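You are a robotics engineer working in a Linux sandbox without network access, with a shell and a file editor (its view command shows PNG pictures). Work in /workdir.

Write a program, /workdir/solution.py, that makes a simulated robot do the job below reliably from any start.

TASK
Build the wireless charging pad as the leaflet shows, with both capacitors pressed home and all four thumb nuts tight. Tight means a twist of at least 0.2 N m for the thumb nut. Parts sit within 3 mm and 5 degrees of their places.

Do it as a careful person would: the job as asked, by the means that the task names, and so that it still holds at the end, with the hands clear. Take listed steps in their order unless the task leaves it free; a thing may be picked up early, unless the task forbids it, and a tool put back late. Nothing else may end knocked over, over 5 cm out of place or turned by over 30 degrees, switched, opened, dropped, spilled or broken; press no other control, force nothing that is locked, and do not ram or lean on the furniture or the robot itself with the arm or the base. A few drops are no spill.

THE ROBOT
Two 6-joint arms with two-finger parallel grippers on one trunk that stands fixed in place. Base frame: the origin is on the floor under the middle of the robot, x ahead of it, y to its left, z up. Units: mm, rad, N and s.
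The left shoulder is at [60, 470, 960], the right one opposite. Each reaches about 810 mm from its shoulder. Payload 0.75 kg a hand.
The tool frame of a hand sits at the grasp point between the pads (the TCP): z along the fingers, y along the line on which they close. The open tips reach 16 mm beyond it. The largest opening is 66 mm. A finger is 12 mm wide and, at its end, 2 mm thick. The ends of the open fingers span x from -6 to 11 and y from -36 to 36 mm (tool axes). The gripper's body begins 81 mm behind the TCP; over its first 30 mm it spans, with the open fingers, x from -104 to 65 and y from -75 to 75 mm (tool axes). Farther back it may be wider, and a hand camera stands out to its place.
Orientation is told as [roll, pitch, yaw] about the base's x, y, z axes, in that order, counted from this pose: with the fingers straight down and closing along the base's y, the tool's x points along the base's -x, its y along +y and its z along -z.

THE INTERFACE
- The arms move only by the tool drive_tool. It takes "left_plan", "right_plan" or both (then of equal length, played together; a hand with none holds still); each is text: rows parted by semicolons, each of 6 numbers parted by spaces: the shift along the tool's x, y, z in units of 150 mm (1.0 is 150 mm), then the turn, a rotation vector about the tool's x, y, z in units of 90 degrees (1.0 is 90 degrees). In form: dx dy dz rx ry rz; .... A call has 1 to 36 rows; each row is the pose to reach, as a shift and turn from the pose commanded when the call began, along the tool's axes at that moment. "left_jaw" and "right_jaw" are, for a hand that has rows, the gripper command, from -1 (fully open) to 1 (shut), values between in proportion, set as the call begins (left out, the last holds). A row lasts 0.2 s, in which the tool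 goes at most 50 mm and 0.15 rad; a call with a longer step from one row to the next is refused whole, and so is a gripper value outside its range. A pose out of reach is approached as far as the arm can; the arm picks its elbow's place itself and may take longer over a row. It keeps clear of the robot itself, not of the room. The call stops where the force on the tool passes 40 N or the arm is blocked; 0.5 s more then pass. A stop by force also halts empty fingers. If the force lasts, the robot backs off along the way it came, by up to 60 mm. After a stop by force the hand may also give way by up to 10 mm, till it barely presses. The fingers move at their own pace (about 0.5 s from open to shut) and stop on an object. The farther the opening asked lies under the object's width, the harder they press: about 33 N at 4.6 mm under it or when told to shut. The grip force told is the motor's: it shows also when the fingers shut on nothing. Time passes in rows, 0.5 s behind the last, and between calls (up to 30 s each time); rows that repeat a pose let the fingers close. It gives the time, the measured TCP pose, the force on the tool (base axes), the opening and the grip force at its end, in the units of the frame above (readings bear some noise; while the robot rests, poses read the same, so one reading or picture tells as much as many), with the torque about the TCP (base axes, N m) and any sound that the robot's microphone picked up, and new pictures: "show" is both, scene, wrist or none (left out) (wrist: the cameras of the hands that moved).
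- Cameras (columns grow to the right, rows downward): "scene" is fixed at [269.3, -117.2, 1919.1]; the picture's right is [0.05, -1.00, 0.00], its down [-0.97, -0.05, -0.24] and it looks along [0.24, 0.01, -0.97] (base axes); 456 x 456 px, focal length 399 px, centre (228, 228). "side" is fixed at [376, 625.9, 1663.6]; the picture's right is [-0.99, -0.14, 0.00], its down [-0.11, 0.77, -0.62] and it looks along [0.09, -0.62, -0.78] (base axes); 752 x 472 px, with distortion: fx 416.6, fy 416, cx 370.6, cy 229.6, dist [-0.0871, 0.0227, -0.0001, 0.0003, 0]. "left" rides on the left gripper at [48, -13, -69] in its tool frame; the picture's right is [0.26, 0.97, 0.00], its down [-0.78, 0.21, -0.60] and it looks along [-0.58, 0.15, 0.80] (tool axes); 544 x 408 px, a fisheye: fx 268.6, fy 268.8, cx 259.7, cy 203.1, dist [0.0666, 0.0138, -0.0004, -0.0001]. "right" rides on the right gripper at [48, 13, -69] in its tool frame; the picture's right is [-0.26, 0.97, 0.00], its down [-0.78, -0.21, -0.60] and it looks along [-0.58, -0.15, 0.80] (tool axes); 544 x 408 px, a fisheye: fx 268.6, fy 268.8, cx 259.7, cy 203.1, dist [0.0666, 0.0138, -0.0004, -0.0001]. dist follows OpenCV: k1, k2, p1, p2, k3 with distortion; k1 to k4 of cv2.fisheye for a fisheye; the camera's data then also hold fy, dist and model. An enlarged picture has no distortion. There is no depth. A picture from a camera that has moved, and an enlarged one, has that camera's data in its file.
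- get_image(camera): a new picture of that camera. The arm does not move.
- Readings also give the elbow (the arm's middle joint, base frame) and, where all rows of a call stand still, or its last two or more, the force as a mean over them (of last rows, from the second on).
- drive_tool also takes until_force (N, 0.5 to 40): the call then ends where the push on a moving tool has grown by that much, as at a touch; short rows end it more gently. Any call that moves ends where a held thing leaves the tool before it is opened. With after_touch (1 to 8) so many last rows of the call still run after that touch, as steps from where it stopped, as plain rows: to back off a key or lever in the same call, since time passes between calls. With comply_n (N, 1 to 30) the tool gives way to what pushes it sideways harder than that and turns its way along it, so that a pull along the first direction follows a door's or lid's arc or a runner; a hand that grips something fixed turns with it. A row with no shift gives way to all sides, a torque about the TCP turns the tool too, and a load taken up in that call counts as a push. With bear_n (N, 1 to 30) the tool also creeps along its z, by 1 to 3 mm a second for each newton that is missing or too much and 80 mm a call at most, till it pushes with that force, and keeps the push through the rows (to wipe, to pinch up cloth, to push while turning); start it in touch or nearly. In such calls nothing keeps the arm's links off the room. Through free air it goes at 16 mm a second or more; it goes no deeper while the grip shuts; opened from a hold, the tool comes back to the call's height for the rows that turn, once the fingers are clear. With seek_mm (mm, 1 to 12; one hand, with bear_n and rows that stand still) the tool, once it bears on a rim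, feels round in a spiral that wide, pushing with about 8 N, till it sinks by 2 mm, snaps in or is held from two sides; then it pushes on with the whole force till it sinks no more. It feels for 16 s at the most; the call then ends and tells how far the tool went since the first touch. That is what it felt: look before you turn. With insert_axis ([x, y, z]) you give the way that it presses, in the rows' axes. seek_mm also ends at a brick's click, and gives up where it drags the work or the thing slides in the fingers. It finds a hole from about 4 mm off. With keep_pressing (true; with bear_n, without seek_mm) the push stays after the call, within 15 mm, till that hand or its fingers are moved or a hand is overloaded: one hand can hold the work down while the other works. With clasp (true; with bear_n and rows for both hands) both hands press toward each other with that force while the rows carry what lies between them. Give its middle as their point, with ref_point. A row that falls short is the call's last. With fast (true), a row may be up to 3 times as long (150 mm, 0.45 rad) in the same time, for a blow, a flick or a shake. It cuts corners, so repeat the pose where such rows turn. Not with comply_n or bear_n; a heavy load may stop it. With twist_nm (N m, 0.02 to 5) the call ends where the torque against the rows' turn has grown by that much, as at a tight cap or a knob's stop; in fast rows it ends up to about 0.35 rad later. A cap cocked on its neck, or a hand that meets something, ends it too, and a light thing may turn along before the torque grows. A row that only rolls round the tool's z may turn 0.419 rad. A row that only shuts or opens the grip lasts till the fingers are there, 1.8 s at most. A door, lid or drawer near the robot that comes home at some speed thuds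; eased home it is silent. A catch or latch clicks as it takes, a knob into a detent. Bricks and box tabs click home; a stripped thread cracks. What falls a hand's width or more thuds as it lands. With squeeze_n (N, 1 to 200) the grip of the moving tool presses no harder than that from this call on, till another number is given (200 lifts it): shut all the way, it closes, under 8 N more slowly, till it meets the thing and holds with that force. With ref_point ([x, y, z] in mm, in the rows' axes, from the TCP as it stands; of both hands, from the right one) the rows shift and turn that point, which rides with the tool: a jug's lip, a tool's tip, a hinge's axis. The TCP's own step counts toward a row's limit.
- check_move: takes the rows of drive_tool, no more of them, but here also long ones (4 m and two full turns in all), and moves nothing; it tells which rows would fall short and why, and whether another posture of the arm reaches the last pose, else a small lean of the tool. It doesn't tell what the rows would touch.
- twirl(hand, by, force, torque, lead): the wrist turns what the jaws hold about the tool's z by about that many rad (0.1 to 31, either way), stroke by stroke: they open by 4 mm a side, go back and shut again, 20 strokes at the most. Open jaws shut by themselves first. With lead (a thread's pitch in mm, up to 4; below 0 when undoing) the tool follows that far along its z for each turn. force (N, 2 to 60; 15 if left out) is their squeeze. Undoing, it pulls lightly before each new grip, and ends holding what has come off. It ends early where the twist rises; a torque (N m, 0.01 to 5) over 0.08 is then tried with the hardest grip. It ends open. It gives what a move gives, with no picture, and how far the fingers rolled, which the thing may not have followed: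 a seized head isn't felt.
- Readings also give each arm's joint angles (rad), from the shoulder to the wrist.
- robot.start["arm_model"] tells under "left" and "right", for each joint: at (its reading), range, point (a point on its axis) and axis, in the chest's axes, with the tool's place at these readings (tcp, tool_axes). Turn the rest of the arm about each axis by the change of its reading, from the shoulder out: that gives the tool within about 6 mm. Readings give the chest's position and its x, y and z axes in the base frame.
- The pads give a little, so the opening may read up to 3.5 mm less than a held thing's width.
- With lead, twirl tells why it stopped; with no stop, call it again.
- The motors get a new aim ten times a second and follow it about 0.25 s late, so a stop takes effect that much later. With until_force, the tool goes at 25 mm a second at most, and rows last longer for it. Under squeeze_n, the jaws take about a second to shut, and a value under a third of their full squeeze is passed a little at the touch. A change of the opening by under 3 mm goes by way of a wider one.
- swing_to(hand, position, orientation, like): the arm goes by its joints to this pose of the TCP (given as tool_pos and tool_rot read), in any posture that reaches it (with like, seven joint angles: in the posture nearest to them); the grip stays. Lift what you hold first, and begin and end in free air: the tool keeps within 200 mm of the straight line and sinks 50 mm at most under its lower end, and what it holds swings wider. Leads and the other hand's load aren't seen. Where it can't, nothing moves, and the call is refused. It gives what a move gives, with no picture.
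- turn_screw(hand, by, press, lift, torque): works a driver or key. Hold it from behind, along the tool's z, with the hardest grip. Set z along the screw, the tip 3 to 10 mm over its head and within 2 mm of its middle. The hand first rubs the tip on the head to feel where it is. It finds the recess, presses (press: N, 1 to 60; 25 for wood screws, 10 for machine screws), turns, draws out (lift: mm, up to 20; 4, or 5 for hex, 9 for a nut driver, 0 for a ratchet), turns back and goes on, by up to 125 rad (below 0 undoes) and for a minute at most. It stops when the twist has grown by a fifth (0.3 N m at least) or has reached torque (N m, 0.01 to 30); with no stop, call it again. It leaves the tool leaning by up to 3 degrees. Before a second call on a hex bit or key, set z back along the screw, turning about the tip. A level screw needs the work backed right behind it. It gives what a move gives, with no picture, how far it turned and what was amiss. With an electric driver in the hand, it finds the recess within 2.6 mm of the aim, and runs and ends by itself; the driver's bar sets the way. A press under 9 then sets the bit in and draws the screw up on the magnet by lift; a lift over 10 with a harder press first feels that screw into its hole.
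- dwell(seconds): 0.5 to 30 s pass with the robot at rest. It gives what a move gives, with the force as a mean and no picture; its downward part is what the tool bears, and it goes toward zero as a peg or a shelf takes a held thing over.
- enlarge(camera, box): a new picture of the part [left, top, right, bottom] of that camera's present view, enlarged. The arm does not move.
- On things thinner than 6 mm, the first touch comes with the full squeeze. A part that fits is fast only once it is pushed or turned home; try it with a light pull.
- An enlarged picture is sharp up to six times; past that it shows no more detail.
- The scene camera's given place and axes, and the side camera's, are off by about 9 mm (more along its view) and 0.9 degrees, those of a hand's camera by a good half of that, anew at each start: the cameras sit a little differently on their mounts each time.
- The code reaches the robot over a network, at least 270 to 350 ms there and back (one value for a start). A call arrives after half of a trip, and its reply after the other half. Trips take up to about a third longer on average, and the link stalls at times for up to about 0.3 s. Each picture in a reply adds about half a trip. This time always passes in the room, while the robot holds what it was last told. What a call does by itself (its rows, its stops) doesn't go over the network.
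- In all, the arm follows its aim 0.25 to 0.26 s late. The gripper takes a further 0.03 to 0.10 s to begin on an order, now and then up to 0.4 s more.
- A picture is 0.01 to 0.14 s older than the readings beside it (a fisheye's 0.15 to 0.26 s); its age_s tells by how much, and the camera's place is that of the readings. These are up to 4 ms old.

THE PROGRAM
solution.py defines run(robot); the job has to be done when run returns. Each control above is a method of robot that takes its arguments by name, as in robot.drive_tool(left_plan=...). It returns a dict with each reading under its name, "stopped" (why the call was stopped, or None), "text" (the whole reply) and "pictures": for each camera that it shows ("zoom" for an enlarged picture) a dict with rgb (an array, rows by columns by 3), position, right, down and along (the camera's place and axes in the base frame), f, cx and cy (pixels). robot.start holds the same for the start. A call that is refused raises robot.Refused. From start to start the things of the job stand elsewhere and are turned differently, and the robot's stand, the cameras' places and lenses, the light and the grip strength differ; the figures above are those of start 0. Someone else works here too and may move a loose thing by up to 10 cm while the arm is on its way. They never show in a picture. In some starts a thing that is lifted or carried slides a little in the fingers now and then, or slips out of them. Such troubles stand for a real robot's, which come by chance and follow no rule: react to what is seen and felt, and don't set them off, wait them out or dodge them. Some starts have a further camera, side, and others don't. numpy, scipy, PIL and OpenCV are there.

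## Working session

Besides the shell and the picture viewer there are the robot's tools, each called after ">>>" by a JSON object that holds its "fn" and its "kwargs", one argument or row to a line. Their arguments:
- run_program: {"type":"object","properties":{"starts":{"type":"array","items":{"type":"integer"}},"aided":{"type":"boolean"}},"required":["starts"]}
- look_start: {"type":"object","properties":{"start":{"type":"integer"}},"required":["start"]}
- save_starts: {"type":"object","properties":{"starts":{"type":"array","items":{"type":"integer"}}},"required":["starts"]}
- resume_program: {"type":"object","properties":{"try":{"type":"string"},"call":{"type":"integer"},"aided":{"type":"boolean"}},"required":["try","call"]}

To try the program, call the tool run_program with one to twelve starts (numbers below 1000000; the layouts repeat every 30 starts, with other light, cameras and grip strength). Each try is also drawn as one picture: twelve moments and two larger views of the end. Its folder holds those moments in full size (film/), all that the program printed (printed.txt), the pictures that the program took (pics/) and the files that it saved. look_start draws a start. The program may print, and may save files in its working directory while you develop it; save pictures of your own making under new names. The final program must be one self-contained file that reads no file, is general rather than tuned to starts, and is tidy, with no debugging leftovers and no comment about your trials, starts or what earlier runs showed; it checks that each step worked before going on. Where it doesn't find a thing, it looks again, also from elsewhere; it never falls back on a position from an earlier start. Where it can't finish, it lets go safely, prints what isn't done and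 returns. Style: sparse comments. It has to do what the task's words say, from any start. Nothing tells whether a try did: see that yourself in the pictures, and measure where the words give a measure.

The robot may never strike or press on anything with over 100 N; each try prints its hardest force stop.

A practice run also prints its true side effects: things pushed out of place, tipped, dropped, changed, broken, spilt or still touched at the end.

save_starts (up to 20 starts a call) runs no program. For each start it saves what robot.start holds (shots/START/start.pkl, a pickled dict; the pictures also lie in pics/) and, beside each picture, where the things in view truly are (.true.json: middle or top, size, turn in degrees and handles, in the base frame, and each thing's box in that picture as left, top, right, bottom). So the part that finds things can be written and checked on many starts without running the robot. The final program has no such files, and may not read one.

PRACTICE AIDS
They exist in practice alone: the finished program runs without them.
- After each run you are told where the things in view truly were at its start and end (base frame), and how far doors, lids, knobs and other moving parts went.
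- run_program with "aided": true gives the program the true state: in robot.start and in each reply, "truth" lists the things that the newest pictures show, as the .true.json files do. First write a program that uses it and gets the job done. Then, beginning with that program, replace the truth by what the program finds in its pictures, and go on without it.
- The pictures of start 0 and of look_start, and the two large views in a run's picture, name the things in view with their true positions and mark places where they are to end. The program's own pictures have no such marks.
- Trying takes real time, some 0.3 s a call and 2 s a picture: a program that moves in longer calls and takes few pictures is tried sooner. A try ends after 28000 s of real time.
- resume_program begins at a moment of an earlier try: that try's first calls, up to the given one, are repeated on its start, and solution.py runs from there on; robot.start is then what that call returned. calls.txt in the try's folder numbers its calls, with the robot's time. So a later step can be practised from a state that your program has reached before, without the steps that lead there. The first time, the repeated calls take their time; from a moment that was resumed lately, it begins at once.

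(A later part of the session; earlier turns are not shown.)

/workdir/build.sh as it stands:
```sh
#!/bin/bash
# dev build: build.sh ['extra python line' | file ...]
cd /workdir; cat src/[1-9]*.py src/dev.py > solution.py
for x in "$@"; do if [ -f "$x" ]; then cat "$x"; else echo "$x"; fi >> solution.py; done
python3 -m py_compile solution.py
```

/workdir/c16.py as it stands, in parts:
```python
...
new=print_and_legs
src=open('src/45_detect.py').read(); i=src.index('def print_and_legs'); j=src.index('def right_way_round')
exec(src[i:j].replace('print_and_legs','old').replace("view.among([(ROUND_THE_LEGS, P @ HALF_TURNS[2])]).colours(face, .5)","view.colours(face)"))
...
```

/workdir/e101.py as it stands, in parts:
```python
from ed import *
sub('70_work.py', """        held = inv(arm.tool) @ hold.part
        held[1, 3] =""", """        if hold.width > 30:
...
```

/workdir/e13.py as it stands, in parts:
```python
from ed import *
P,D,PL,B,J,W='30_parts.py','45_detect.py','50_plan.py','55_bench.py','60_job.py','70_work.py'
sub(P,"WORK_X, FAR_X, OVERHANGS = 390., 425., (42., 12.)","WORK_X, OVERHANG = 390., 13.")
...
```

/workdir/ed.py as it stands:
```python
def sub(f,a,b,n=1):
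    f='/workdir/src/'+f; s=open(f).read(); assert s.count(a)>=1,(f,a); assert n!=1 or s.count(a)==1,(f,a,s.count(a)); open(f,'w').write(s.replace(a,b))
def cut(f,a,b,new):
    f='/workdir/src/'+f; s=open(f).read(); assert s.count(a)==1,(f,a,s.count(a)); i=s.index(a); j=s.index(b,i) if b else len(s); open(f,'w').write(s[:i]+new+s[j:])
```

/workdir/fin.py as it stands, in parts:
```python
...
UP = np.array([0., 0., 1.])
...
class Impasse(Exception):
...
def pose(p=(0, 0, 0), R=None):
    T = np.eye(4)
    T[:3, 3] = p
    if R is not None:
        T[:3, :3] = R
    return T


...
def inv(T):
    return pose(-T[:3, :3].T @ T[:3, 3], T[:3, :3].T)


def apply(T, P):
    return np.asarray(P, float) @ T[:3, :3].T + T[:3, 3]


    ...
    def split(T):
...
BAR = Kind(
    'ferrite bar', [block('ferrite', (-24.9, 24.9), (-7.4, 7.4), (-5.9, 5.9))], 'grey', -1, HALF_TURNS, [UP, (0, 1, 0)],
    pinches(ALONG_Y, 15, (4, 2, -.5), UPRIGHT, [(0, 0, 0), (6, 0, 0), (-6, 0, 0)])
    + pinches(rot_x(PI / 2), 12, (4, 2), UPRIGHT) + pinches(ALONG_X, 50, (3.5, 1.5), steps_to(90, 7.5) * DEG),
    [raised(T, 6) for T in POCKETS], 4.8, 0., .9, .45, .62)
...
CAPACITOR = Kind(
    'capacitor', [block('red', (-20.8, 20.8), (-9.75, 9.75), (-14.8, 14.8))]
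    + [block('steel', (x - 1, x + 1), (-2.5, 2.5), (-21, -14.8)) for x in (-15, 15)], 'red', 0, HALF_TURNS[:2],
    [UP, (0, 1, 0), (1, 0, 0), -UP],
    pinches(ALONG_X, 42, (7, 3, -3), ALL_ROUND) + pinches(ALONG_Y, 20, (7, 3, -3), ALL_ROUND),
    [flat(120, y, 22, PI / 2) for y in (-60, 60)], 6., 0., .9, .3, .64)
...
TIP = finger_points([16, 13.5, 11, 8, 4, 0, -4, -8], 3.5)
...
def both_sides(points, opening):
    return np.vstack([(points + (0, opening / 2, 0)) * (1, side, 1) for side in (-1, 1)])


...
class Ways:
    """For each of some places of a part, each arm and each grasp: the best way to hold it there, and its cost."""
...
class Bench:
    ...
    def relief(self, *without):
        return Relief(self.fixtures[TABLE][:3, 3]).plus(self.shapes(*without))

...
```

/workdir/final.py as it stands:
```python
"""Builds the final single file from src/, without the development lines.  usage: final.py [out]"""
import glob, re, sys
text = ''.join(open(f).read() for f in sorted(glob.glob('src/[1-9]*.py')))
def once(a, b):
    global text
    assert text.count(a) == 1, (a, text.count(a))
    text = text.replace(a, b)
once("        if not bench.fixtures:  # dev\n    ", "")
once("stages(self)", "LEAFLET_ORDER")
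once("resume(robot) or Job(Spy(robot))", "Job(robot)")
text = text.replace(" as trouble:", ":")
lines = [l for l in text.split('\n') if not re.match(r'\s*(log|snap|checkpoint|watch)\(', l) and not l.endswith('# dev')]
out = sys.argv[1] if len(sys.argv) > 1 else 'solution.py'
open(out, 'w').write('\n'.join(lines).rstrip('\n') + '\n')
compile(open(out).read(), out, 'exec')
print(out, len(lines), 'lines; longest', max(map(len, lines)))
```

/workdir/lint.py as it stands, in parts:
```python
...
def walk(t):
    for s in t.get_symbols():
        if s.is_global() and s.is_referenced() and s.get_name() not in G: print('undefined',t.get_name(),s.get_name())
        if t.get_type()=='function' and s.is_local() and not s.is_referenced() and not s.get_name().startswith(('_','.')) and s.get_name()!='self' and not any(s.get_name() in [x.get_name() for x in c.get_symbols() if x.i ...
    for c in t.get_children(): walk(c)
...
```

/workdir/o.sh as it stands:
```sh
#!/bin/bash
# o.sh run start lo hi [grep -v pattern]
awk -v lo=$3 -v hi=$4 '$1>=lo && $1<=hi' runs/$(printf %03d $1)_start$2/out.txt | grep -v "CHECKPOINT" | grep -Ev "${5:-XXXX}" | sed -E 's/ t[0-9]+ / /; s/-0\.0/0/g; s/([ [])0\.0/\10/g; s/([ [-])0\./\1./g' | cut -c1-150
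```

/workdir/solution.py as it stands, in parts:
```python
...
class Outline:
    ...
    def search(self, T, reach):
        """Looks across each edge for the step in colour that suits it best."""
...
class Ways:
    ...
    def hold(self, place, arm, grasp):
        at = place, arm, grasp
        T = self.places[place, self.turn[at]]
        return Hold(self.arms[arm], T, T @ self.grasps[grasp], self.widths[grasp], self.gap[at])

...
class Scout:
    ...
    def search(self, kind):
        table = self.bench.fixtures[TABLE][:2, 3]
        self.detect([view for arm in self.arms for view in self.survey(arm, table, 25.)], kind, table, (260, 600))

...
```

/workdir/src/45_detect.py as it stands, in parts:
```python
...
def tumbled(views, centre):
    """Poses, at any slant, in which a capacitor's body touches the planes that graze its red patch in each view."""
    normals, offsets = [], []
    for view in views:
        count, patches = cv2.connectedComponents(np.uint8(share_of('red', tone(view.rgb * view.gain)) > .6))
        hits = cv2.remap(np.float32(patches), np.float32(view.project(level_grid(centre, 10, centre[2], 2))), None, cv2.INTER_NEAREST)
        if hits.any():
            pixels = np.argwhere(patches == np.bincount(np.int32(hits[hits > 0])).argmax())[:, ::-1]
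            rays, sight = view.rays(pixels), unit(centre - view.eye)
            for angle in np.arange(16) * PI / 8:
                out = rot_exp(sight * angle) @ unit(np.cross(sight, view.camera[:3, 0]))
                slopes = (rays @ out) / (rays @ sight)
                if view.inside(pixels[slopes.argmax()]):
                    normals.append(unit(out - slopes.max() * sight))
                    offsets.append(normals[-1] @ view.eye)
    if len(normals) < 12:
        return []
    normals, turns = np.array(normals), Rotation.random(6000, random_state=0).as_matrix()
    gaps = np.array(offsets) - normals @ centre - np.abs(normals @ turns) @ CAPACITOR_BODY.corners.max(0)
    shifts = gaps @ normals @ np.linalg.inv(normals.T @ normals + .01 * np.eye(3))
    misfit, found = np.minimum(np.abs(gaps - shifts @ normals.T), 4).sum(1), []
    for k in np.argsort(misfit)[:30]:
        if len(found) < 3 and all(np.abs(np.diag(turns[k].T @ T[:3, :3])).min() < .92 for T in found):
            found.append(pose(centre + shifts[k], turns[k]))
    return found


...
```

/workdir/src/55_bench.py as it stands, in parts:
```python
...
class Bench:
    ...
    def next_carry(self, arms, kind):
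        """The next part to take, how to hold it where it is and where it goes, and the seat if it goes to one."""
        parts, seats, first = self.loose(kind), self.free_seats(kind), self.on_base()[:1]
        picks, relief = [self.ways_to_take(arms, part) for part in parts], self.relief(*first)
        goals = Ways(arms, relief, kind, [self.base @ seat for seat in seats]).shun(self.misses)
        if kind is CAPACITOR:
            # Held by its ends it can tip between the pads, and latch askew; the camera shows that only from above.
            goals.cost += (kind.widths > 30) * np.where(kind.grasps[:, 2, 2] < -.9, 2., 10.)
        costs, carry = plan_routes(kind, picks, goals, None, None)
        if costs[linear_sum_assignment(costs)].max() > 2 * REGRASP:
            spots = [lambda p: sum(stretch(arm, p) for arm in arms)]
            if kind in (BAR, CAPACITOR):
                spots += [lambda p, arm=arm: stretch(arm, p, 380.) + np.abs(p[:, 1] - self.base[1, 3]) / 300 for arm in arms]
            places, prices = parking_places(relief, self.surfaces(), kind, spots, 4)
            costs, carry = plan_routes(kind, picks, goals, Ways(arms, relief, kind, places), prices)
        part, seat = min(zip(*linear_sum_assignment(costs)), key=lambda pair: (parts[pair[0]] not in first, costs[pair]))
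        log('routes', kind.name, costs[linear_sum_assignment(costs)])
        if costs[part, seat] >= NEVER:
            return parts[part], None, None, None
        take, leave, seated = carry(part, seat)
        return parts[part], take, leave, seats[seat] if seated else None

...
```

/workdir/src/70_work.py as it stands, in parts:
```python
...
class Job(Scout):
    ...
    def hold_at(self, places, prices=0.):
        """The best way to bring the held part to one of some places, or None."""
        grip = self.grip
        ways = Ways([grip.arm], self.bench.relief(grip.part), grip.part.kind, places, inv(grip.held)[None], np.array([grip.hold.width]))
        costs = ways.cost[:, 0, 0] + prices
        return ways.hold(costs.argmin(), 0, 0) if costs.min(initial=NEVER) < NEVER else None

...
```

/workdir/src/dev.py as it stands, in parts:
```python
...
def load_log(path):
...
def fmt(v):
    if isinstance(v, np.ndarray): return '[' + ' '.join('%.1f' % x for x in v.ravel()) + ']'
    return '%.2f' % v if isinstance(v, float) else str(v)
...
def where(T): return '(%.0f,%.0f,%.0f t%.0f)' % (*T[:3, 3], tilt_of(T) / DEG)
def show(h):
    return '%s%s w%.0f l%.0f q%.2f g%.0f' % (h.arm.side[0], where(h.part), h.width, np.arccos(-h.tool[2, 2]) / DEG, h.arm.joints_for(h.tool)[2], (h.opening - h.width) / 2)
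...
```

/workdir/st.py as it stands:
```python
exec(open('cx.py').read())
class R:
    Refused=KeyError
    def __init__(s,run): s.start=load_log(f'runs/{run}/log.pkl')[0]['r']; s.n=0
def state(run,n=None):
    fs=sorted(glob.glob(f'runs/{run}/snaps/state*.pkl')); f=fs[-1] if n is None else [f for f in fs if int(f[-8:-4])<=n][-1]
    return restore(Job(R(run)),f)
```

```bash
cd /workdir && cat > e102.py <<'EOF'
from ed import *
sub('55_bench.py', "np.where(kind.grasps[:, 2, 2] < -.9, 2., 10.)", "np.where(kind.grasps[:, 2, 2] < -.9, 14., 20.)")
sub('55_bench.py', "# Held by its ends it can tip between the pads, and latch askew; the camera shows that only from above.", "# Held by its ends it can tip between the pads and latch askew, the more so the more the hand leans.")
EOF
PYTHONPATH=. python3 e102.py && ./build.sh 'CAP = 3400' && cat cx.py && cat > d6.py <<'EOF'
exec(open('st.py').read())
import sys
for run in sys.argv[1:]:
    L=[l for l in open(f'runs/{run}/out.txt') if 'routes capacitor' in l]
    for l in (L[0],L[-1]) if len(L)<3 else (L[0],L[1]):
        n=int(l.split()[0]); job=state(run,n); b=job.bench; b.misses=[]; got=[]
        log=lambda *a: got.append(a)
        part,take,leave,seat=b.next_carry(job.arms,CAPACITOR)
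        print(run,n,'was',l.split('capacitor')[1].strip(),'now',fmt(got[-1][2]),take and show(take),'->',leave and show(leave),'seat' if seat is not None else 'stop',flush=True)
EOF
export OMP_NUM_THREADS=1; (timeout 500 python3 d6.py $(cd runs; ls -d 030_*) > d6a.txt 2>&1 &) ; timeout 500 python3 d6.py $(cd runs; ls -d 031_*) 027_start64 027_start65 027_start76 027_start63; sleep 8; cat d6a.txt
```

```text
import glob,sys
exec(''.join(open(f).read() for f in sorted(glob.glob('/workdir/src/[1-9]*.py'))+['/workdir/src/dev.py']))
from mont import mont
KINDS={k.name:k for k in LEAFLET_ORDER}
def unpack(d):
    v=View.__new__(View); v.veiled=False; v.__dict__.update(d); v.rgb=cv2.imdecode(d['rgb'],1); N=NAMED()
    v.others=[(fingers(s[1]) if isinstance(s,tuple) else getattr(N[s],'shape',N[s]),T) for s,T in d['others']]; return v
def contexts(run,*names):
    C=pickle.load(open(f'runs/{run}/ctx.pkl','rb')) if os.path.exists(f'runs/{run}/ctx.pkl') else load_log(f'runs/{run}/snaps/ctx.pkl')
    C=[c for c in C if not names or c['name'] in names]
    for c in C: c['run']=run; c['views']=[unpack(d) for d in c['views']]; c['kind']=KINDS.get(c['kind'])
    return C
def tile(fit,text,size=300,k=0):
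    if len(fit.outlines)<=k: return np.zeros((size,size,3),np.uint8)
    o=fit.outlines[k]; v=o.view; px=v.project(apply(fit.pose,o.points)); e,_=o.errors(fit.pose); c=(px.min(0)+px.max(0))/2; h=max((px.max(0)-px.min(0)).max()/2+12,30); s=size/2/h
    M=np.float32([[s,0,s*(h-c[0]+.5)-.5],[0,s,s*(h-c[1]+.5)-.5]])
    im=cv2.warpAffine(np.uint8(255*(np.clip(v.rgb*v.gain,0,255)/255.)**.7),M,(size,size),flags=cv2.INTER_CUBIC)[:,:,::-1].copy()
    for p,m,x in zip(px,o.merit,e): cv2.circle(im,tuple(np.round((M@np.r_[p,1])*8).astype(int)),6,(0,255,0) if m>0 and abs(x)<.8 else (0,200,255) if m>0 else (255,0,255),-1,cv2.LINE_AA,3)
    cv2.putText(im,text,(2,12),0,.42,(0,255,255),1); return im
031_start103 239 was [4.5 21.6] now [4.5 21.6] l(573,430,766 t3) w20 l43 q1.43 g9 -> l(575,63,773 t0) w20 l45 q0.63 g9 seat
031_start103 259 was [21.5] now [21.5] l(729,383,758 t75) w42 l30 q0.67 g9 -> l(414,123,750 t90) w42 l15 q1.20 g9 stop
031_start106 201 was [0.4 2.5] now [0.4 2.5] l(577,475,768 t3) w20 l10 q1.23 g9 -> l(509,120,773 t0) w20 l8 q0.83 g9 seat
031_start106 220 was [2.9] now [2.9] l(344,410,766 t0) w20 l30 q1.72 g9 -> l(515,0,773 t0) w20 l30 q0.61 g9 seat
031_start90 219 was [8.9 10.4] now [8.9 10.4] l(490,328,766 t0) w42 l0 q1.44 g9 -> l(395,118,761 t0) w42 l0 q1.27 g9 stop
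031_start90 230 was [4.4 10.4] now [4.4 10.4] r(394,120,761 t0) w20 l37 q0.74 g9 -> r(570,-88,773 t0) w20 l38 q0.75 g9 seat
031_start91 232 was [2.4 0.3] now [2.4 0.3] l(297,436,761 t0) w20 l7 q2.27 g9 -> l(504,129,773 t0) w20 l8 q0.95 g9 seat
031_start91 256 was [2.4] now [2.4] l(691,474,761 t0) w20 l30 q0.87 g9 -> l(511,8,773 t0) w20 l30 q0.72 g9 seat
031_start93 200 was [6.0 2.2] now [6.0 2.2] l(338,413,761 t0) w20 l30 q2.08 g9 -> l(514,32,773 t0) w20 l30 q0.72 g9 seat
031_start93 220 was [6.0] now [6.0] l(647,284,761 t0) w42 l23 q0.90 g9 -> l(264,-46,761 t0) w42 l23 q1.28 g9 stop
031_start94 184 was [4.0 0.7] now [4.0 0.7] l(463,535,761 t0) w20 l15 q1.42 g9 -> l(574,192,773 t0) w20 l15 q0.81 g9 seat
031_start94 203 was [4.5] now [4.5] l(561,439,766 t0) w20 l38 q1.34 g9 -> l(576,72,773 t0) w20 l38 q0.64 g9 seat
031_start95 192 was [9.8 9.1] now [11.9 8.4] l(370,135,764 t31) w20 l29 q0.75 g9 -> l(532,57,773 t0) w20 l45 q0.94 g9 seat
031_start95 212 was [9.7] now [9.7] l(449,425,750 t90) w42 l45 q1.92 g9 -> l(429,328,766 t0) w42 l45 q1.06 g9 stop
031_start96 330 was [9.9 16.2] now [9.9 16.2] l(497,411,766 t0) w20 l0 q1.49 g9 -> l(413,127,761 t0) w20 l0 q1.23 g9 stop
031_start96 343 was [5.3 15.7] now [5.3 15.7] r(412,127,761 t0) w20 l37 q0.75 g9 -> r(570,-62,773 t0) w20 l38 q0.62 g9 seat
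027_start64 193 was [0.7 3.2] now [0.7 3.2] l(561,439,766 t0) w20 l15 q1.06 g9 -> l(570,191,773 t0) w20 l15 q0.85 g9 seat
027_start64 211 was [4.0] now [4.0] l(463,536,761 t0) w20 l37 q0.99 g9 -> l(575,71,773 t0) w20 l38 q0.67 g9 seat
027_start65 196 was [8.0 10.3] now [8.0 10.3] l(370,136,763 t31) w20 l49 q1.86 g9 -> l(529,60,773 t0) w20 l23 q0.65 g9 seat
027_start65 218 was [10.3] now [10.3] l(449,426,750 t90) w42 l53 q1.91 g9 -> l(359,-121,761 t0) w42 l38 q0.93 g9 stop
027_start76 222 was [2.6 0.5] now [2.6 0.5] l(577,474,768 t3) w20 l9 q1.23 g9 -> l(510,119,773 t0) w20 l8 q0.82 g9 seat
027_start76 242 was [3.1] now [3.1] l(344,410,766 t0) w20 l30 q1.72 g9 -> l(514,-1,773 t0) w20 l30 q0.61 g9 seat
027_start63 245 was [5.9 2.4] now [5.9 2.4] l(339,413,761 t0) w20 l30 q2.08 g9 -> l(515,30,773 t0) w20 l30 q0.69 g9 seat
027_start63 268 was [5.9] now [5.9] l(648,284,761 t0) w42 l23 q0.90 g9 -> l(265,-35,761 t0) w42 l23 q1.34 g9 stop
030_start105 225 was [11.2 0.1] now [11.2 0.1] l(420,538,761 t0) w20 l0 q1.84 g9 -> l(281,120,773 t0) w20 l0 q1.62 g9 seat
030_start105 243 was [11.2] now [11.2] l(607,523,750 t90) w42 l0 q0.85 g9 -> l(365,315,755 t90) w42 l0 q1.93 g9 stop
030_start119 211 was [8.2 0.6] now [8.2 0.6] l(527,524,761 t0) w20 l15 q1.48 g9 -> l(529,125,773 t0) w20 l15 q0.86 g9 seat
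030_start119 230 was [10.4] now [10.4] l(749,524,761 t0) w20 l38 q0.58 g9 -> l(534,4,773 t0) w20 l38 q0.68 g9 seat
030_start62 210 was [3.8 0.6] now [3.8 0.6] l(515,525,761 t0) w20 l15 q1.63 g9 -> l(506,83,773 t0) w20 l15 q0.81 g9 seat
030_start62 230 was [5.2] now [5.2] l(354,361,766 t0) w20 l37 q1.51 g9 -> l(514,-37,773 t0) w20 l38 q0.59 g9 seat
030_start67 188 was [7.2 1.0] now [7.2 1.0] l(507,363,766 t4) w20 l18 q1.06 g9 -> l(513,58,773 t0) w20 l23 q0.81 g9 seat
030_start67 208 was [7.2] now [7.2] l(681,281,759 t2) w42 l32 q0.80 g9 -> l(341,-118,761 t0) w42 l30 q0.88 g9 stop
030_start69 221 was [2.6 16.0] now [2.6 16.0] l(439,423,761 t0) w20 l37 q1.12 g9 -> l(516,21,773 t0) w20 l38 q0.74 g9 seat
030_start69 242 was [16.1] now [16.1] l(669,189,750 t90) w42 l38 q0.77 g5 -> l(342,-153,750 t90) w42 l38 q0.81 g9 stop
030_start77 174 was [4.2 1.4] now [4.2 1.4] l(650,551,761 t0) w20 l23 q0.75 g9 -> l(533,127,773 t0) w20 l23 q0.96 g9 seat
030_start77 193 was [4.7] now [4.7] l(742,459,761 t0) w20 l38 q0.82 g9 -> l(542,7,773 t0) w20 l38 q0.66 g9 seat
030_start79 250 was [0.7 10.6] now [0.7 10.6] l(537,437,766 t0) w20 l15 q1.56 g9 -> l(508,77,773 t0) w20 l15 q0.78 g9 seat
030_start79 268 was [10.5] now [10.5] l(367,471,750 t90) w42 l38 q1.95 g9 -> l(314,129,761 t0) w42 l52 q1.13 g9 stop
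030_start82 184 was [21.3 9.7] now [21.3 9.7] l(480,410,755 t90) w42 l38 q0.89 g9 -> l(424,259,766 t0) w42 l52 q1.00 g9 stop
030_start82 189 was [21.3 12.8] now [21.3 12.8] l(479,410,755 t90) w42 l0 q1.58 g9 -> l(370,133,750 t90) w42 l0 q1.43 g9 stop
030_start84 208 was [6.5 1.2] now [6.5 1.2] l(312,302,763 t11) w20 l19 q1.85 g9 -> l(512,52,773 t0) w20 l30 q0.83 g9 seat
030_start84 228 was [6.5] now [6.5] l(359,454,761 t0) w20 l22 q1.80 g9 -> l(315,-111,761 t0) w20 l23 q0.79 g9 stop
030_start85 215 was [0.7 6.5] now [0.7 6.5] l(568,533,761 t0) w20 l15 q1.13 g9 -> l(523,117,773 t0) w20 l15 q0.84 g9 seat
030_start85 232 was [7.3] now [7.3] l(362,450,764 t32) w20 l26 q1.99 g9 -> l(523,-4,773 t0) w20 l38 q0.67 g9 seat
030_start86 409 was [17.2 1.3] now [17.4 1.3] l(408,-42,761 t0) w20 l23 q0.93 g9 -> l(586,189,773 t0) w20 l23 q0.76 g9 seat
030_start86 426 was [17.2] now [20.0] l(574,436,755 t90) w42 l0 q1.09 g9 -> l(413,305,750 t90) w42 l0 q1.73 g9 stop
030_start88 214 was [1.0 20.3] now [1.0 20.3] l(504,333,766 t0) w20 l15 q1.22 g9 -> l(578,191,773 t0) w20 l15 q0.76 g9 seat
030_start88 232 was [22.1] now [22.1] l(763,301,753 t67) w42 l45 q0.58 g9 -> l(474,320,755 t90) w42 l23 q1.72 g9 stop
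```

```bash
cd /workdir && ./o.sh 31 96 165 305 | grep -E "carry|routes|refit|found|held .*NEW" | head -70; echo; ./o.sh 31 91 55 72 | head -30
```

```text
170 held .82/0.58 130 px 2.1 NEW [-.3 -.2 -.7 -.2 -1.9 -.1] w 13.9
174 routes ferrite bar [19.2 26.5]
174 carry ferrite bar l(751,478,746 t0) w50 l45 q0.74 g8 -> l(473,349,751 t0) w50 l45 q1.03 g8 stop
175 refit ferrite bar .97 152 True [-.3 -.4 -.6 0 -.1 -.1] 
180 held .83/0.51 148 px 1.5 NEW [.5 .1 .1 0 -1.1 -.1] w 48.8
187 refit ferrite bar .97 204 True [.2 .2 -.2 0 0 -.1] 
187 routes ferrite bar [11.5 26.5]
187 carry ferrite bar l(470,350,751 t0) w15 l0 q1.55 g9 -> l(413,127,746 t0) w15 l0 q1.23 g9 stop
188 refit ferrite bar .80 179 True [.2 -.3 -.2 -.1 .1 .1] 
191 held .77/0.58 184 px 1.0 NEW [-.5 0 .3 .1 .4 .3] w 13.9
198 refit ferrite bar .84 180 True [0 .3 0 0 0 -.2] 
198 routes ferrite bar [11.5 26.5]
198 carry ferrite bar l(470,350,750 t0) w15 l0 q1.55 g9 -> l(413,127,746 t0) w15 l0 q1.23 g9 stop
199 refit ferrite bar .85 179 True [-.1 -.2 -.1 0 .1 .1] 
202 held .74/0.55 189 px 1.4 NEW [-.3 -.1 -.4 .2 .1 .1] w 13.9
209 refit ferrite bar .92 181 True [.4 .7 -.1 0 -.1 .9] 
209 routes ferrite bar [10.0 32.0]
209 carry ferrite bar r(413,127,746 t0) w15 l36 q0.74 g9 -> r(473,-431,746 t0) w15 l36 q1.29 g9 stop
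211 refit ferrite bar .86 154 True [.1 .3 .2 0 0 -.7] 
214 held .91/0.87 128 px .7 NEW [-.1 .2 -.3 -.2 .1 -.2] w 13.9
221 refit ferrite bar .82 200 True [.5 -.4 -.2 -.1 0 -.3] 
221 routes ferrite bar [2.3 24.4]
221 carry ferrite bar r(473,-432,746 t0) w15 l30 q1.38 g9 -> r(491,23,757 t0) w15 l30 q0.80 g9 seat
222 refit ferrite bar .79 231 True [-.2 .1 -.2 -.1 .1 .2] 
225 held .85/0.70 144 px 1.4 NEW [-.6 0 .3 -.6 -.3 -.2] w 13.9
228 held .86/0.70 136 px 1.9 NEW [.9 .2 -.7 .4 -.4 .5] w 13.9
236 routes ferrite bar [32.0]
236 carry ferrite bar l(761,336,746 t0) w50 l45 q0.62 g5 -> l(473,349,751 t0) w50 l45 q1.03 g8 stop
238 refit ferrite bar .98 152 True [-.1 -.6 -.5 0 -.2 -.2] 
244 held .93/0.76 137 px 1.2 NEW [.2 .3 -.8 -.3 -1.0 .1] w 49.9
251 refit ferrite bar .99 152 True [1.4 .3 -.1 0 -.2 -.2] 
251 routes ferrite bar [40.5]
251 carry ferrite bar l(762,336,745 t0) w50 l38 q0.46 g8 -> l(473,349,751 t0) w50 l38 q0.99 g8 stop
252 refit ferrite bar .97 152 True [.3 0 -.2 .1 -.1 .1] 
256 held .87/0.73 140 px 1.2 NEW [.5 .2 -.8 0 1.2 -.1] w 50.8
263 refit ferrite bar .98 152 True [-.1 -.1 .1 0 0 -.1] 
263 routes ferrite bar [50.9]
263 carry ferrite bar l(763,336,745 t1) w50 l38 q0.45 g8 -> l(473,349,751 t0) w50 l38 q0.99 g8 stop
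264 refit ferrite bar .96 152 True [-.1 .1 -.2 0 0 -.1] 
267 held .89/0.47 140 px 1.8 NEW [-.2 .2 -.7 .2 1.4 -.2] w 50.8
274 refit ferrite bar .96 204 True [.7 -1.1 -.2 -.1 -.1 0] 
274 routes ferrite bar [19.1]
274 carry ferrite bar l(473,348,751 t0) w50 l7 q1.44 g8 -> l(413,61,757 t0) w50 l8 q0.87 g5 stop
275 refit ferrite bar .96 204 True [.7 .2 -.1 .1 .1 0] 
278 held .96/0.72 204 px 1.3 NEW [-.7 .2 .3 -.1 .2 0] w 48.8
285 refit ferrite bar .91 204 True [-.3 .2 -.1 -.1 .1 0] 
285 routes ferrite bar [10.2]
285 carry ferrite bar r(412,61,757 t0) w15 l30 q0.70 g5 -> r(443,-431,746 t0) w15 l30 q1.23 g9 stop
287 refit ferrite bar .93 140 True [-.1 -.3 .3 0 0 .2] 
290 held .68/0.48 157 px 1.2 NEW [.2 .3 -.1 -.6 -2.1 .2] w 14.0
292 held .73/0.59 157 px 2.9 NEW [-1.5 -.2 .5 .1 3.4 .2] w 13.9
297 refit ferrite bar .90 145 True [.3 .3 .3 0 0 0] 
297 routes ferrite bar [.1]
297 carry ferrite bar r(443,-430,746 t0) w15 l6 q1.84 g9 -> r(409,-24,757 t0) w15 l6 q0.87 g9 seat
298 refit ferrite bar .89 180 True [-.3 0 -.2 0 .1 -.3] 
301 held .85/0.36 153 px 2.0 NEW [-.7 .2 .3 0 -.9 .5] w 13.9

55 refit ferrite bar .81 219 True [.7 .6 .1 0 0 -.8] 
55 carry ferrite bar l(325,95,746 t0) w50 l0 q1.41 g8 -> l(409,262,751 t0) w50 l0 q1.67 g8 stop
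56 refit ferrite bar .95 204 True [-.2 .4 .3 0 0 0] 
57 home l 1 [-.8 -.6 .7 -.1 -.2 0] bias [.3 -.7 -.9 .5 1.6 -1.2] q2 1.42
58 reached [-.9 .3 -.8 .1 0 0]
59 shut 48.80 of 50 32.50
59 held .91/0.79 204 px 1.4 NEW [-.2 .3 -.1 -.2 -.5 -.1] w 48.8
59 skew [-.2 .3] [.1 0 -.1 .2 .2 0]
60 TROUBLE stopped in row 7 (left hand): the held thing left the tool; the commanded pose is now the measured one
66 found ferrite bar .79/1.40 (308,111,747 t90)
66 carry ferrite bar l(308,111,747 t90) w50 l0 q1.52 g8 -> l(409,262,752 t90) w50 l0 q1.67 g8 stop
67 refit ferrite bar .93 204 True [-.5 .2 .1 0 0 -.4] 
68 home l 1 [-.1 .4 .1 0 0 0] bias [.3 -.2 -1.7 .2 2.1 -.8] q2 1.53
69 reached [-.6 1.2 -.6 .1 0 0]
70 shut 48.80 of 50 33.40
70 held .91/0.28 195 px 2.3 NEW [-.5 .4 -.3 -.1 -.6 -.2] w 48.8
70 skew [-.2 .5] [.1 0 -.1 .4 .3 0]
72 held .91/0.90 194 px .1  [0 0 0 -.1 0 -.1] w 48.8
```

```bash
cd /workdir && ./o.sh 31 96 187 209 | head -50; echo; ./o.sh 31 96 236 274 | head -70
```

```text
187 refit ferrite bar .97 204 True [.2 .2 -.2 0 0 -.1] 
187 routes ferrite bar [11.5 26.5]
187 carry ferrite bar l(470,350,751 t0) w15 l0 q1.55 g9 -> l(413,127,746 t0) w15 l0 q1.23 g9 stop
188 refit ferrite bar .80 179 True [.2 -.3 -.2 -.1 .1 .1] 
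189 home l 1 [-1.0 .1 -.5 .2 -.1 .1] bias [.9 -.5 .3 -.8 -1.1 3.0] q2 1.55
190 reached [-2.6 .6 -1.5 .1 .2 0]
191 shut 13.90 of 15 33.10
191 held .77/0.58 184 px 1.0 NEW [-.5 0 .3 .1 .4 .3] w 13.9
191 skew [.3 -.4] [-.1 -.1 .2 .1 -.3 0]
193 held .79/0.76 193 px .5  [-.1 .1 0 0 -.3 -.2] w 13.9
194 home l 1 [-.4 0 1.0 -.1 .1 -.1] bias [.8 .4 .1 -.1 -2.1 1.8] q2 1.56
195 down [-.2 -.1 -.3 -.1 -.1 -.1]
198 refit ferrite bar .84 180 True [0 .3 0 0 0 -.2] 
198 routes ferrite bar [11.5 26.5]
198 carry ferrite bar l(470,350,750 t0) w15 l0 q1.55 g9 -> l(413,127,746 t0) w15 l0 q1.23 g9 stop
199 refit ferrite bar .85 179 True [-.1 -.2 -.1 0 .1 .1] 
200 home l 1 [.3 0 .3 .1 -.2 .1] bias [1.2 .8 -.3 -1.4 -1.2 3.7] q2 1.55
201 reached [-1.1 .4 -1.4 .1 -.2 .1]
202 shut 13.90 of 15 33.00
202 held .74/0.55 189 px 1.4 NEW [-.3 -.1 -.4 .2 .1 .1] w 13.9
202 skew [-.3 -.4] [.1 .1 -.2 .1 -.4 0]
204 held .86/0.77 176 px .5  [0 .1 -.1 0 .1 -.4] w 13.9
205 home l 1 [-.7 0 -1.1 0 .2 -.1] bias [1.3 .1 -.4 -.6 -1.2 2.9] q2 1.24
206 down [-.7 -.3 -.6 0 .1 -.1]
209 refit ferrite bar .92 181 True [.4 .7 -.1 0 -.1 .9] 
209 routes ferrite bar [10.0 32.0]
209 carry ferrite bar r(413,127,746 t0) w15 l36 q0.74 g9 -> r(473,-431,746 t0) w15 l36 q1.29 g9 stop

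236 base .88 393 [.7 -.2 .5 0 -.1 0]
236 base .80 632 [-.3 .2 .1 0 -.1 .1]
236 inspect ferrite bar .87 339 [.2 .9 -.5 -.6 -.5 -.3]
236 routes ferrite bar [32.0]
236 carry ferrite bar l(761,336,746 t0) w50 l45 q0.62 g5 -> l(473,349,751 t0) w50 l45 q1.03 g8 stop
238 refit ferrite bar .98 152 True [-.1 -.6 -.5 0 -.2 -.2] 
239 home l -1 [-1.5 -.1 -1.9 .2 .3 -.1] bias [2.0 3.3 3.8 -5.4 -1.4 5.8] q2 .66
240 home l -1 [0 2.1 .7 0 -.1 -.1] bias [.6 5.2 1.7 -6.0 .7 5.7] q2 .66
241 home l -1 [-1.2 .2 -3.1 .2 .2 -.1] bias [.7 4.6 -.4 -8.1 2.3 7.2] q2 .66
243 reached [-1.4 .7 -.6 .2 0 0]
244 shut 49.90 of 50 32.70
244 held .93/0.76 137 px 1.2 NEW [.2 .3 -.8 -.3 -1.0 .1] w 49.9
244 skew [-.3 1.1] [.4 .1 -.1 -.1 1.0 0]
246 held .90/0.82 198 px .9  [-.7 .3 .9 0 -.2 .1] w 49.9
247 home l -1 [-.4 -.2 -1.4 -.2 .2 .1] bias [.6 3.7 .6 -6.0 1.5 5.8] q2 .64
248 down [-.4 .1 -.1 -.1 0 .1]
251 refit ferrite bar .99 152 True [1.4 .3 -.1 0 -.2 -.2] 
251 routes ferrite bar [40.5]
251 carry ferrite bar l(762,336,745 t0) w50 l38 q0.46 g8 -> l(473,349,751 t0) w50 l38 q0.99 g8 stop
252 refit ferrite bar .97 152 True [.3 0 -.2 .1 -.1 .1] 
253 home l -1 [-.6 .6 -.5 -.3 .1 0] bias [.6 3.7 .6 -6.0 1.5 5.8] q2 .48
255 reached [-.2 .7 -1.1 -.1 -.2 -.2]
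256 shut 50.80 of 50 32.90
256 held .87/0.73 140 px 1.2 NEW [.5 .2 -.8 0 1.2 -.1] w 50.8
256 skew [-.4 -1.1] [.7 .1 -.3 0 -1.0 -.1]
258 held .90/0.90 195 px .3  [.1 -.1 -.2 .1 .3 -.1] w 50.8
259 home l -1 [.5 .5 .9 -.3 -.1 0] bias [.6 3.7 .6 -6.0 1.5 5.8] q2 .48
260 down [1.0 .3 .1 -.2 -.3 0]
263 refit ferrite bar .98 152 True [-.1 -.1 .1 0 0 -.1] 
263 routes ferrite bar [50.9]
263 carry ferrite bar l(763,336,745 t1) w50 l38 q0.45 g8 -> l(473,349,751 t0) w50 l38 q0.99 g8 stop
264 refit ferrite bar .96 152 True [-.1 .1 -.2 0 0 -.1] 
265 home l -1 [.2 1.0 .7 -.1 .2 .5] bias [.6 3.7 .6 -6.0 1.5 5.8] q2 .46
266 reached [.4 .9 1.1 0 -.1 -.1]
267 shut 50.80 of 50 33.20
267 held .89/0.47 140 px 1.8 NEW [-.2 .2 -.7 .2 1.4 -.2] w 50.8
267 skew [-.5 -1.3] [.9 .1 -.4 -.1 -1.2 -.1]
269 held .94/0.85 196 px .8  [.2 .1 0 .2 -1.2 .1] w 50.8
270 home l -1 [-.9 -.7 -.6 -.3 .4 .2] bias [.3 2.9 1.6 -3.9 .3 3.9] q2 1.13
271 down [-.9 -.4 -.6 -.1 .4 .2]
274 refit ferrite bar .96 204 True [.7 -1.1 -.2 -.1 -.1 0] 
274 routes ferrite bar [19.1]
274 carry ferrite bar l(473,348,751 t0) w50 l7 q1.44 g8 -> l(413,61,757 t0) w50 l8 q0.87 g5 stop
```

```bash
cd /workdir && cat > d7.py <<'EOF'
exec(open('st.py').read())
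run='031_start96'; C={c['n']:c for c in load_log(f'runs/{run}/snaps/ctx.pkl') if c['name']=='held'}
for n,m in ((187,191),(236,244),(251,256),(263,267)):
    job=state(run,n); b=job.bench; b.misses=[]
    part,take,leave,seat=b.next_carry(job.arms,BAR); c=C[m]; held=inv(c['tool'])@c['pose']
    tips=apply(leave.part@inv(held),both_sides(TIP,take.opening))[:,2].min()-(leave.part[2,3]-5.9)
    out=[]
    for back in (0,1,1.5,2):
        w=Ways([take.arm],b.relief(part),BAR,[leave.part],(inv(held)@pose(-back*UP))[None],np.array([take.width])); out.append(round(float(w.cost.min()),1))
    print(n,show(take),'->',show(leave),'tips over the floor %.1f'%tips,'cost',out)
EOF
export OMP_NUM_THREADS=1; python3 d7.py
```

```text
187 l(470,350,751 t0) w15 l0 q1.55 g9 -> l(413,127,746 t0) w15 l0 q1.23 g9 tips over the floor 0.5 cost [1000.0, 0.1, 0.1, 0.1]
236 l(761,336,746 t0) w50 l45 q0.62 g5 -> l(473,349,751 t0) w50 l45 q1.03 g8 tips over the floor 0.2 cost [1000.0, 1.6, 1.6, 1.6]
251 l(762,336,745 t0) w50 l38 q0.46 g8 -> l(473,349,751 t0) w50 l38 q0.99 g8 tips over the floor -0.1 cost [1000.0, 1.3, 1.3, 1.3]
263 l(763,336,745 t1) w50 l38 q0.45 g8 -> l(473,349,751 t0) w50 l38 q0.99 g8 tips over the floor 1.7 cost [1.3, 1.3, 1.3, 1.3]
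```

```bash
cd /workdir && cat > e103.py <<'EOF'
from ed import *
sub('70_work.py', '''        """The best way to bring the held part to one of some places, or None."""
        grip = self.grip
        ways = Ways([grip.arm], self.bench.relief(grip.part), grip.part.kind, places, inv(grip.held)[None], np.array([grip.hold.width]))
''', '''        """The best way to bring the held part to one of some places, or None. The tips may touch down a little before it."""
        grip, grasp = self.grip, inv(self.grip.held) @ pose(-1.5 * UP)
        ways = Ways([grip.arm], self.bench.relief(grip.part), grip.part.kind, places, grasp[None], np.array([grip.hold.width]))
''')
EOF
PYTHONPATH=. python3 e103.py && python3 final.py && python3 lint.py | grep -v "unused local"; python3 - <<'EOF'
import ast,re
src=open('/workdir/solution.py').read(); t=ast.parse(src)
for f in ast.walk(t):
    if isinstance(f,ast.FunctionDef):
        st={n.id for n in ast.walk(f) if isinstance(n,ast.Name) and isinstance(n.ctx,ast.Store)}|{a.arg for a in f.args.args}
        ld={n.id for n in ast.walk(f) if isinstance(n,ast.Name) and isinstance(n.ctx,ast.Load)}
        u=st-ld-{'_','self'}
        if u: print('unused',f.name,u)
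print([l.strip() for l in src.split('\n') if re.search(r'\b(open|pickle|os|sys|traceback|truth|print|dev|debug|trial|TODO)\b',l)])
EOF
grep -n '"""' solution.py | cut -c1-170 | grep -iE "run |start|try|tries|earlier|trial"
```

```text
solution.py 2209 lines; longest 150
never used: ['_', 'run']
unknown attrs: []
unused tumbled {'count'}
['"""Where the open fingers truly are, in the tool\'s frame as the camera\'s told place has it."""', '"""Above 0 where the capacitor\'s print and legs are seen where T has them, below 0 where at the other end."""', 'score, fits = np.max([trial[1] for trial in trials], 0), []', "print('Not done: the hands could not be withdrawn.')", "print('Not done, as %s. Still to fit: %s.' % (impasse, ', '.join(left)))"]
1306:        """Makes the ways dearer that are like those of some failed tries."""
1796:    """Where a seat truly lies, about the place at which it is seen, going by the tries that missed it.
```

```bash
cd /workdir && cat > e104.py <<'EOF'
from ed import *
sub('45_detect.py', "count, patches = cv2.connectedComponents", "_, patches = cv2.connectedComponents")
sub('50_plan.py', "Makes the ways dearer that are like those of some failed tries.", "Makes the ways dearer that put the tool near one of some poses.")
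sub('70_work.py', "going by the tries that missed it.", "going by where the part has missed it.")
EOF
PYTHONPATH=. python3 e104.py && python3 final.py && python3 lint.py | grep -v "unused local"; md5sum solution.py; cp solution.py final_v1.py
```

```text
solution.py 2209 lines; longest 150
never used: ['_', 'run']
unknown attrs: []
8c554100bda4a098504a66eb5067171f  solution.py
```

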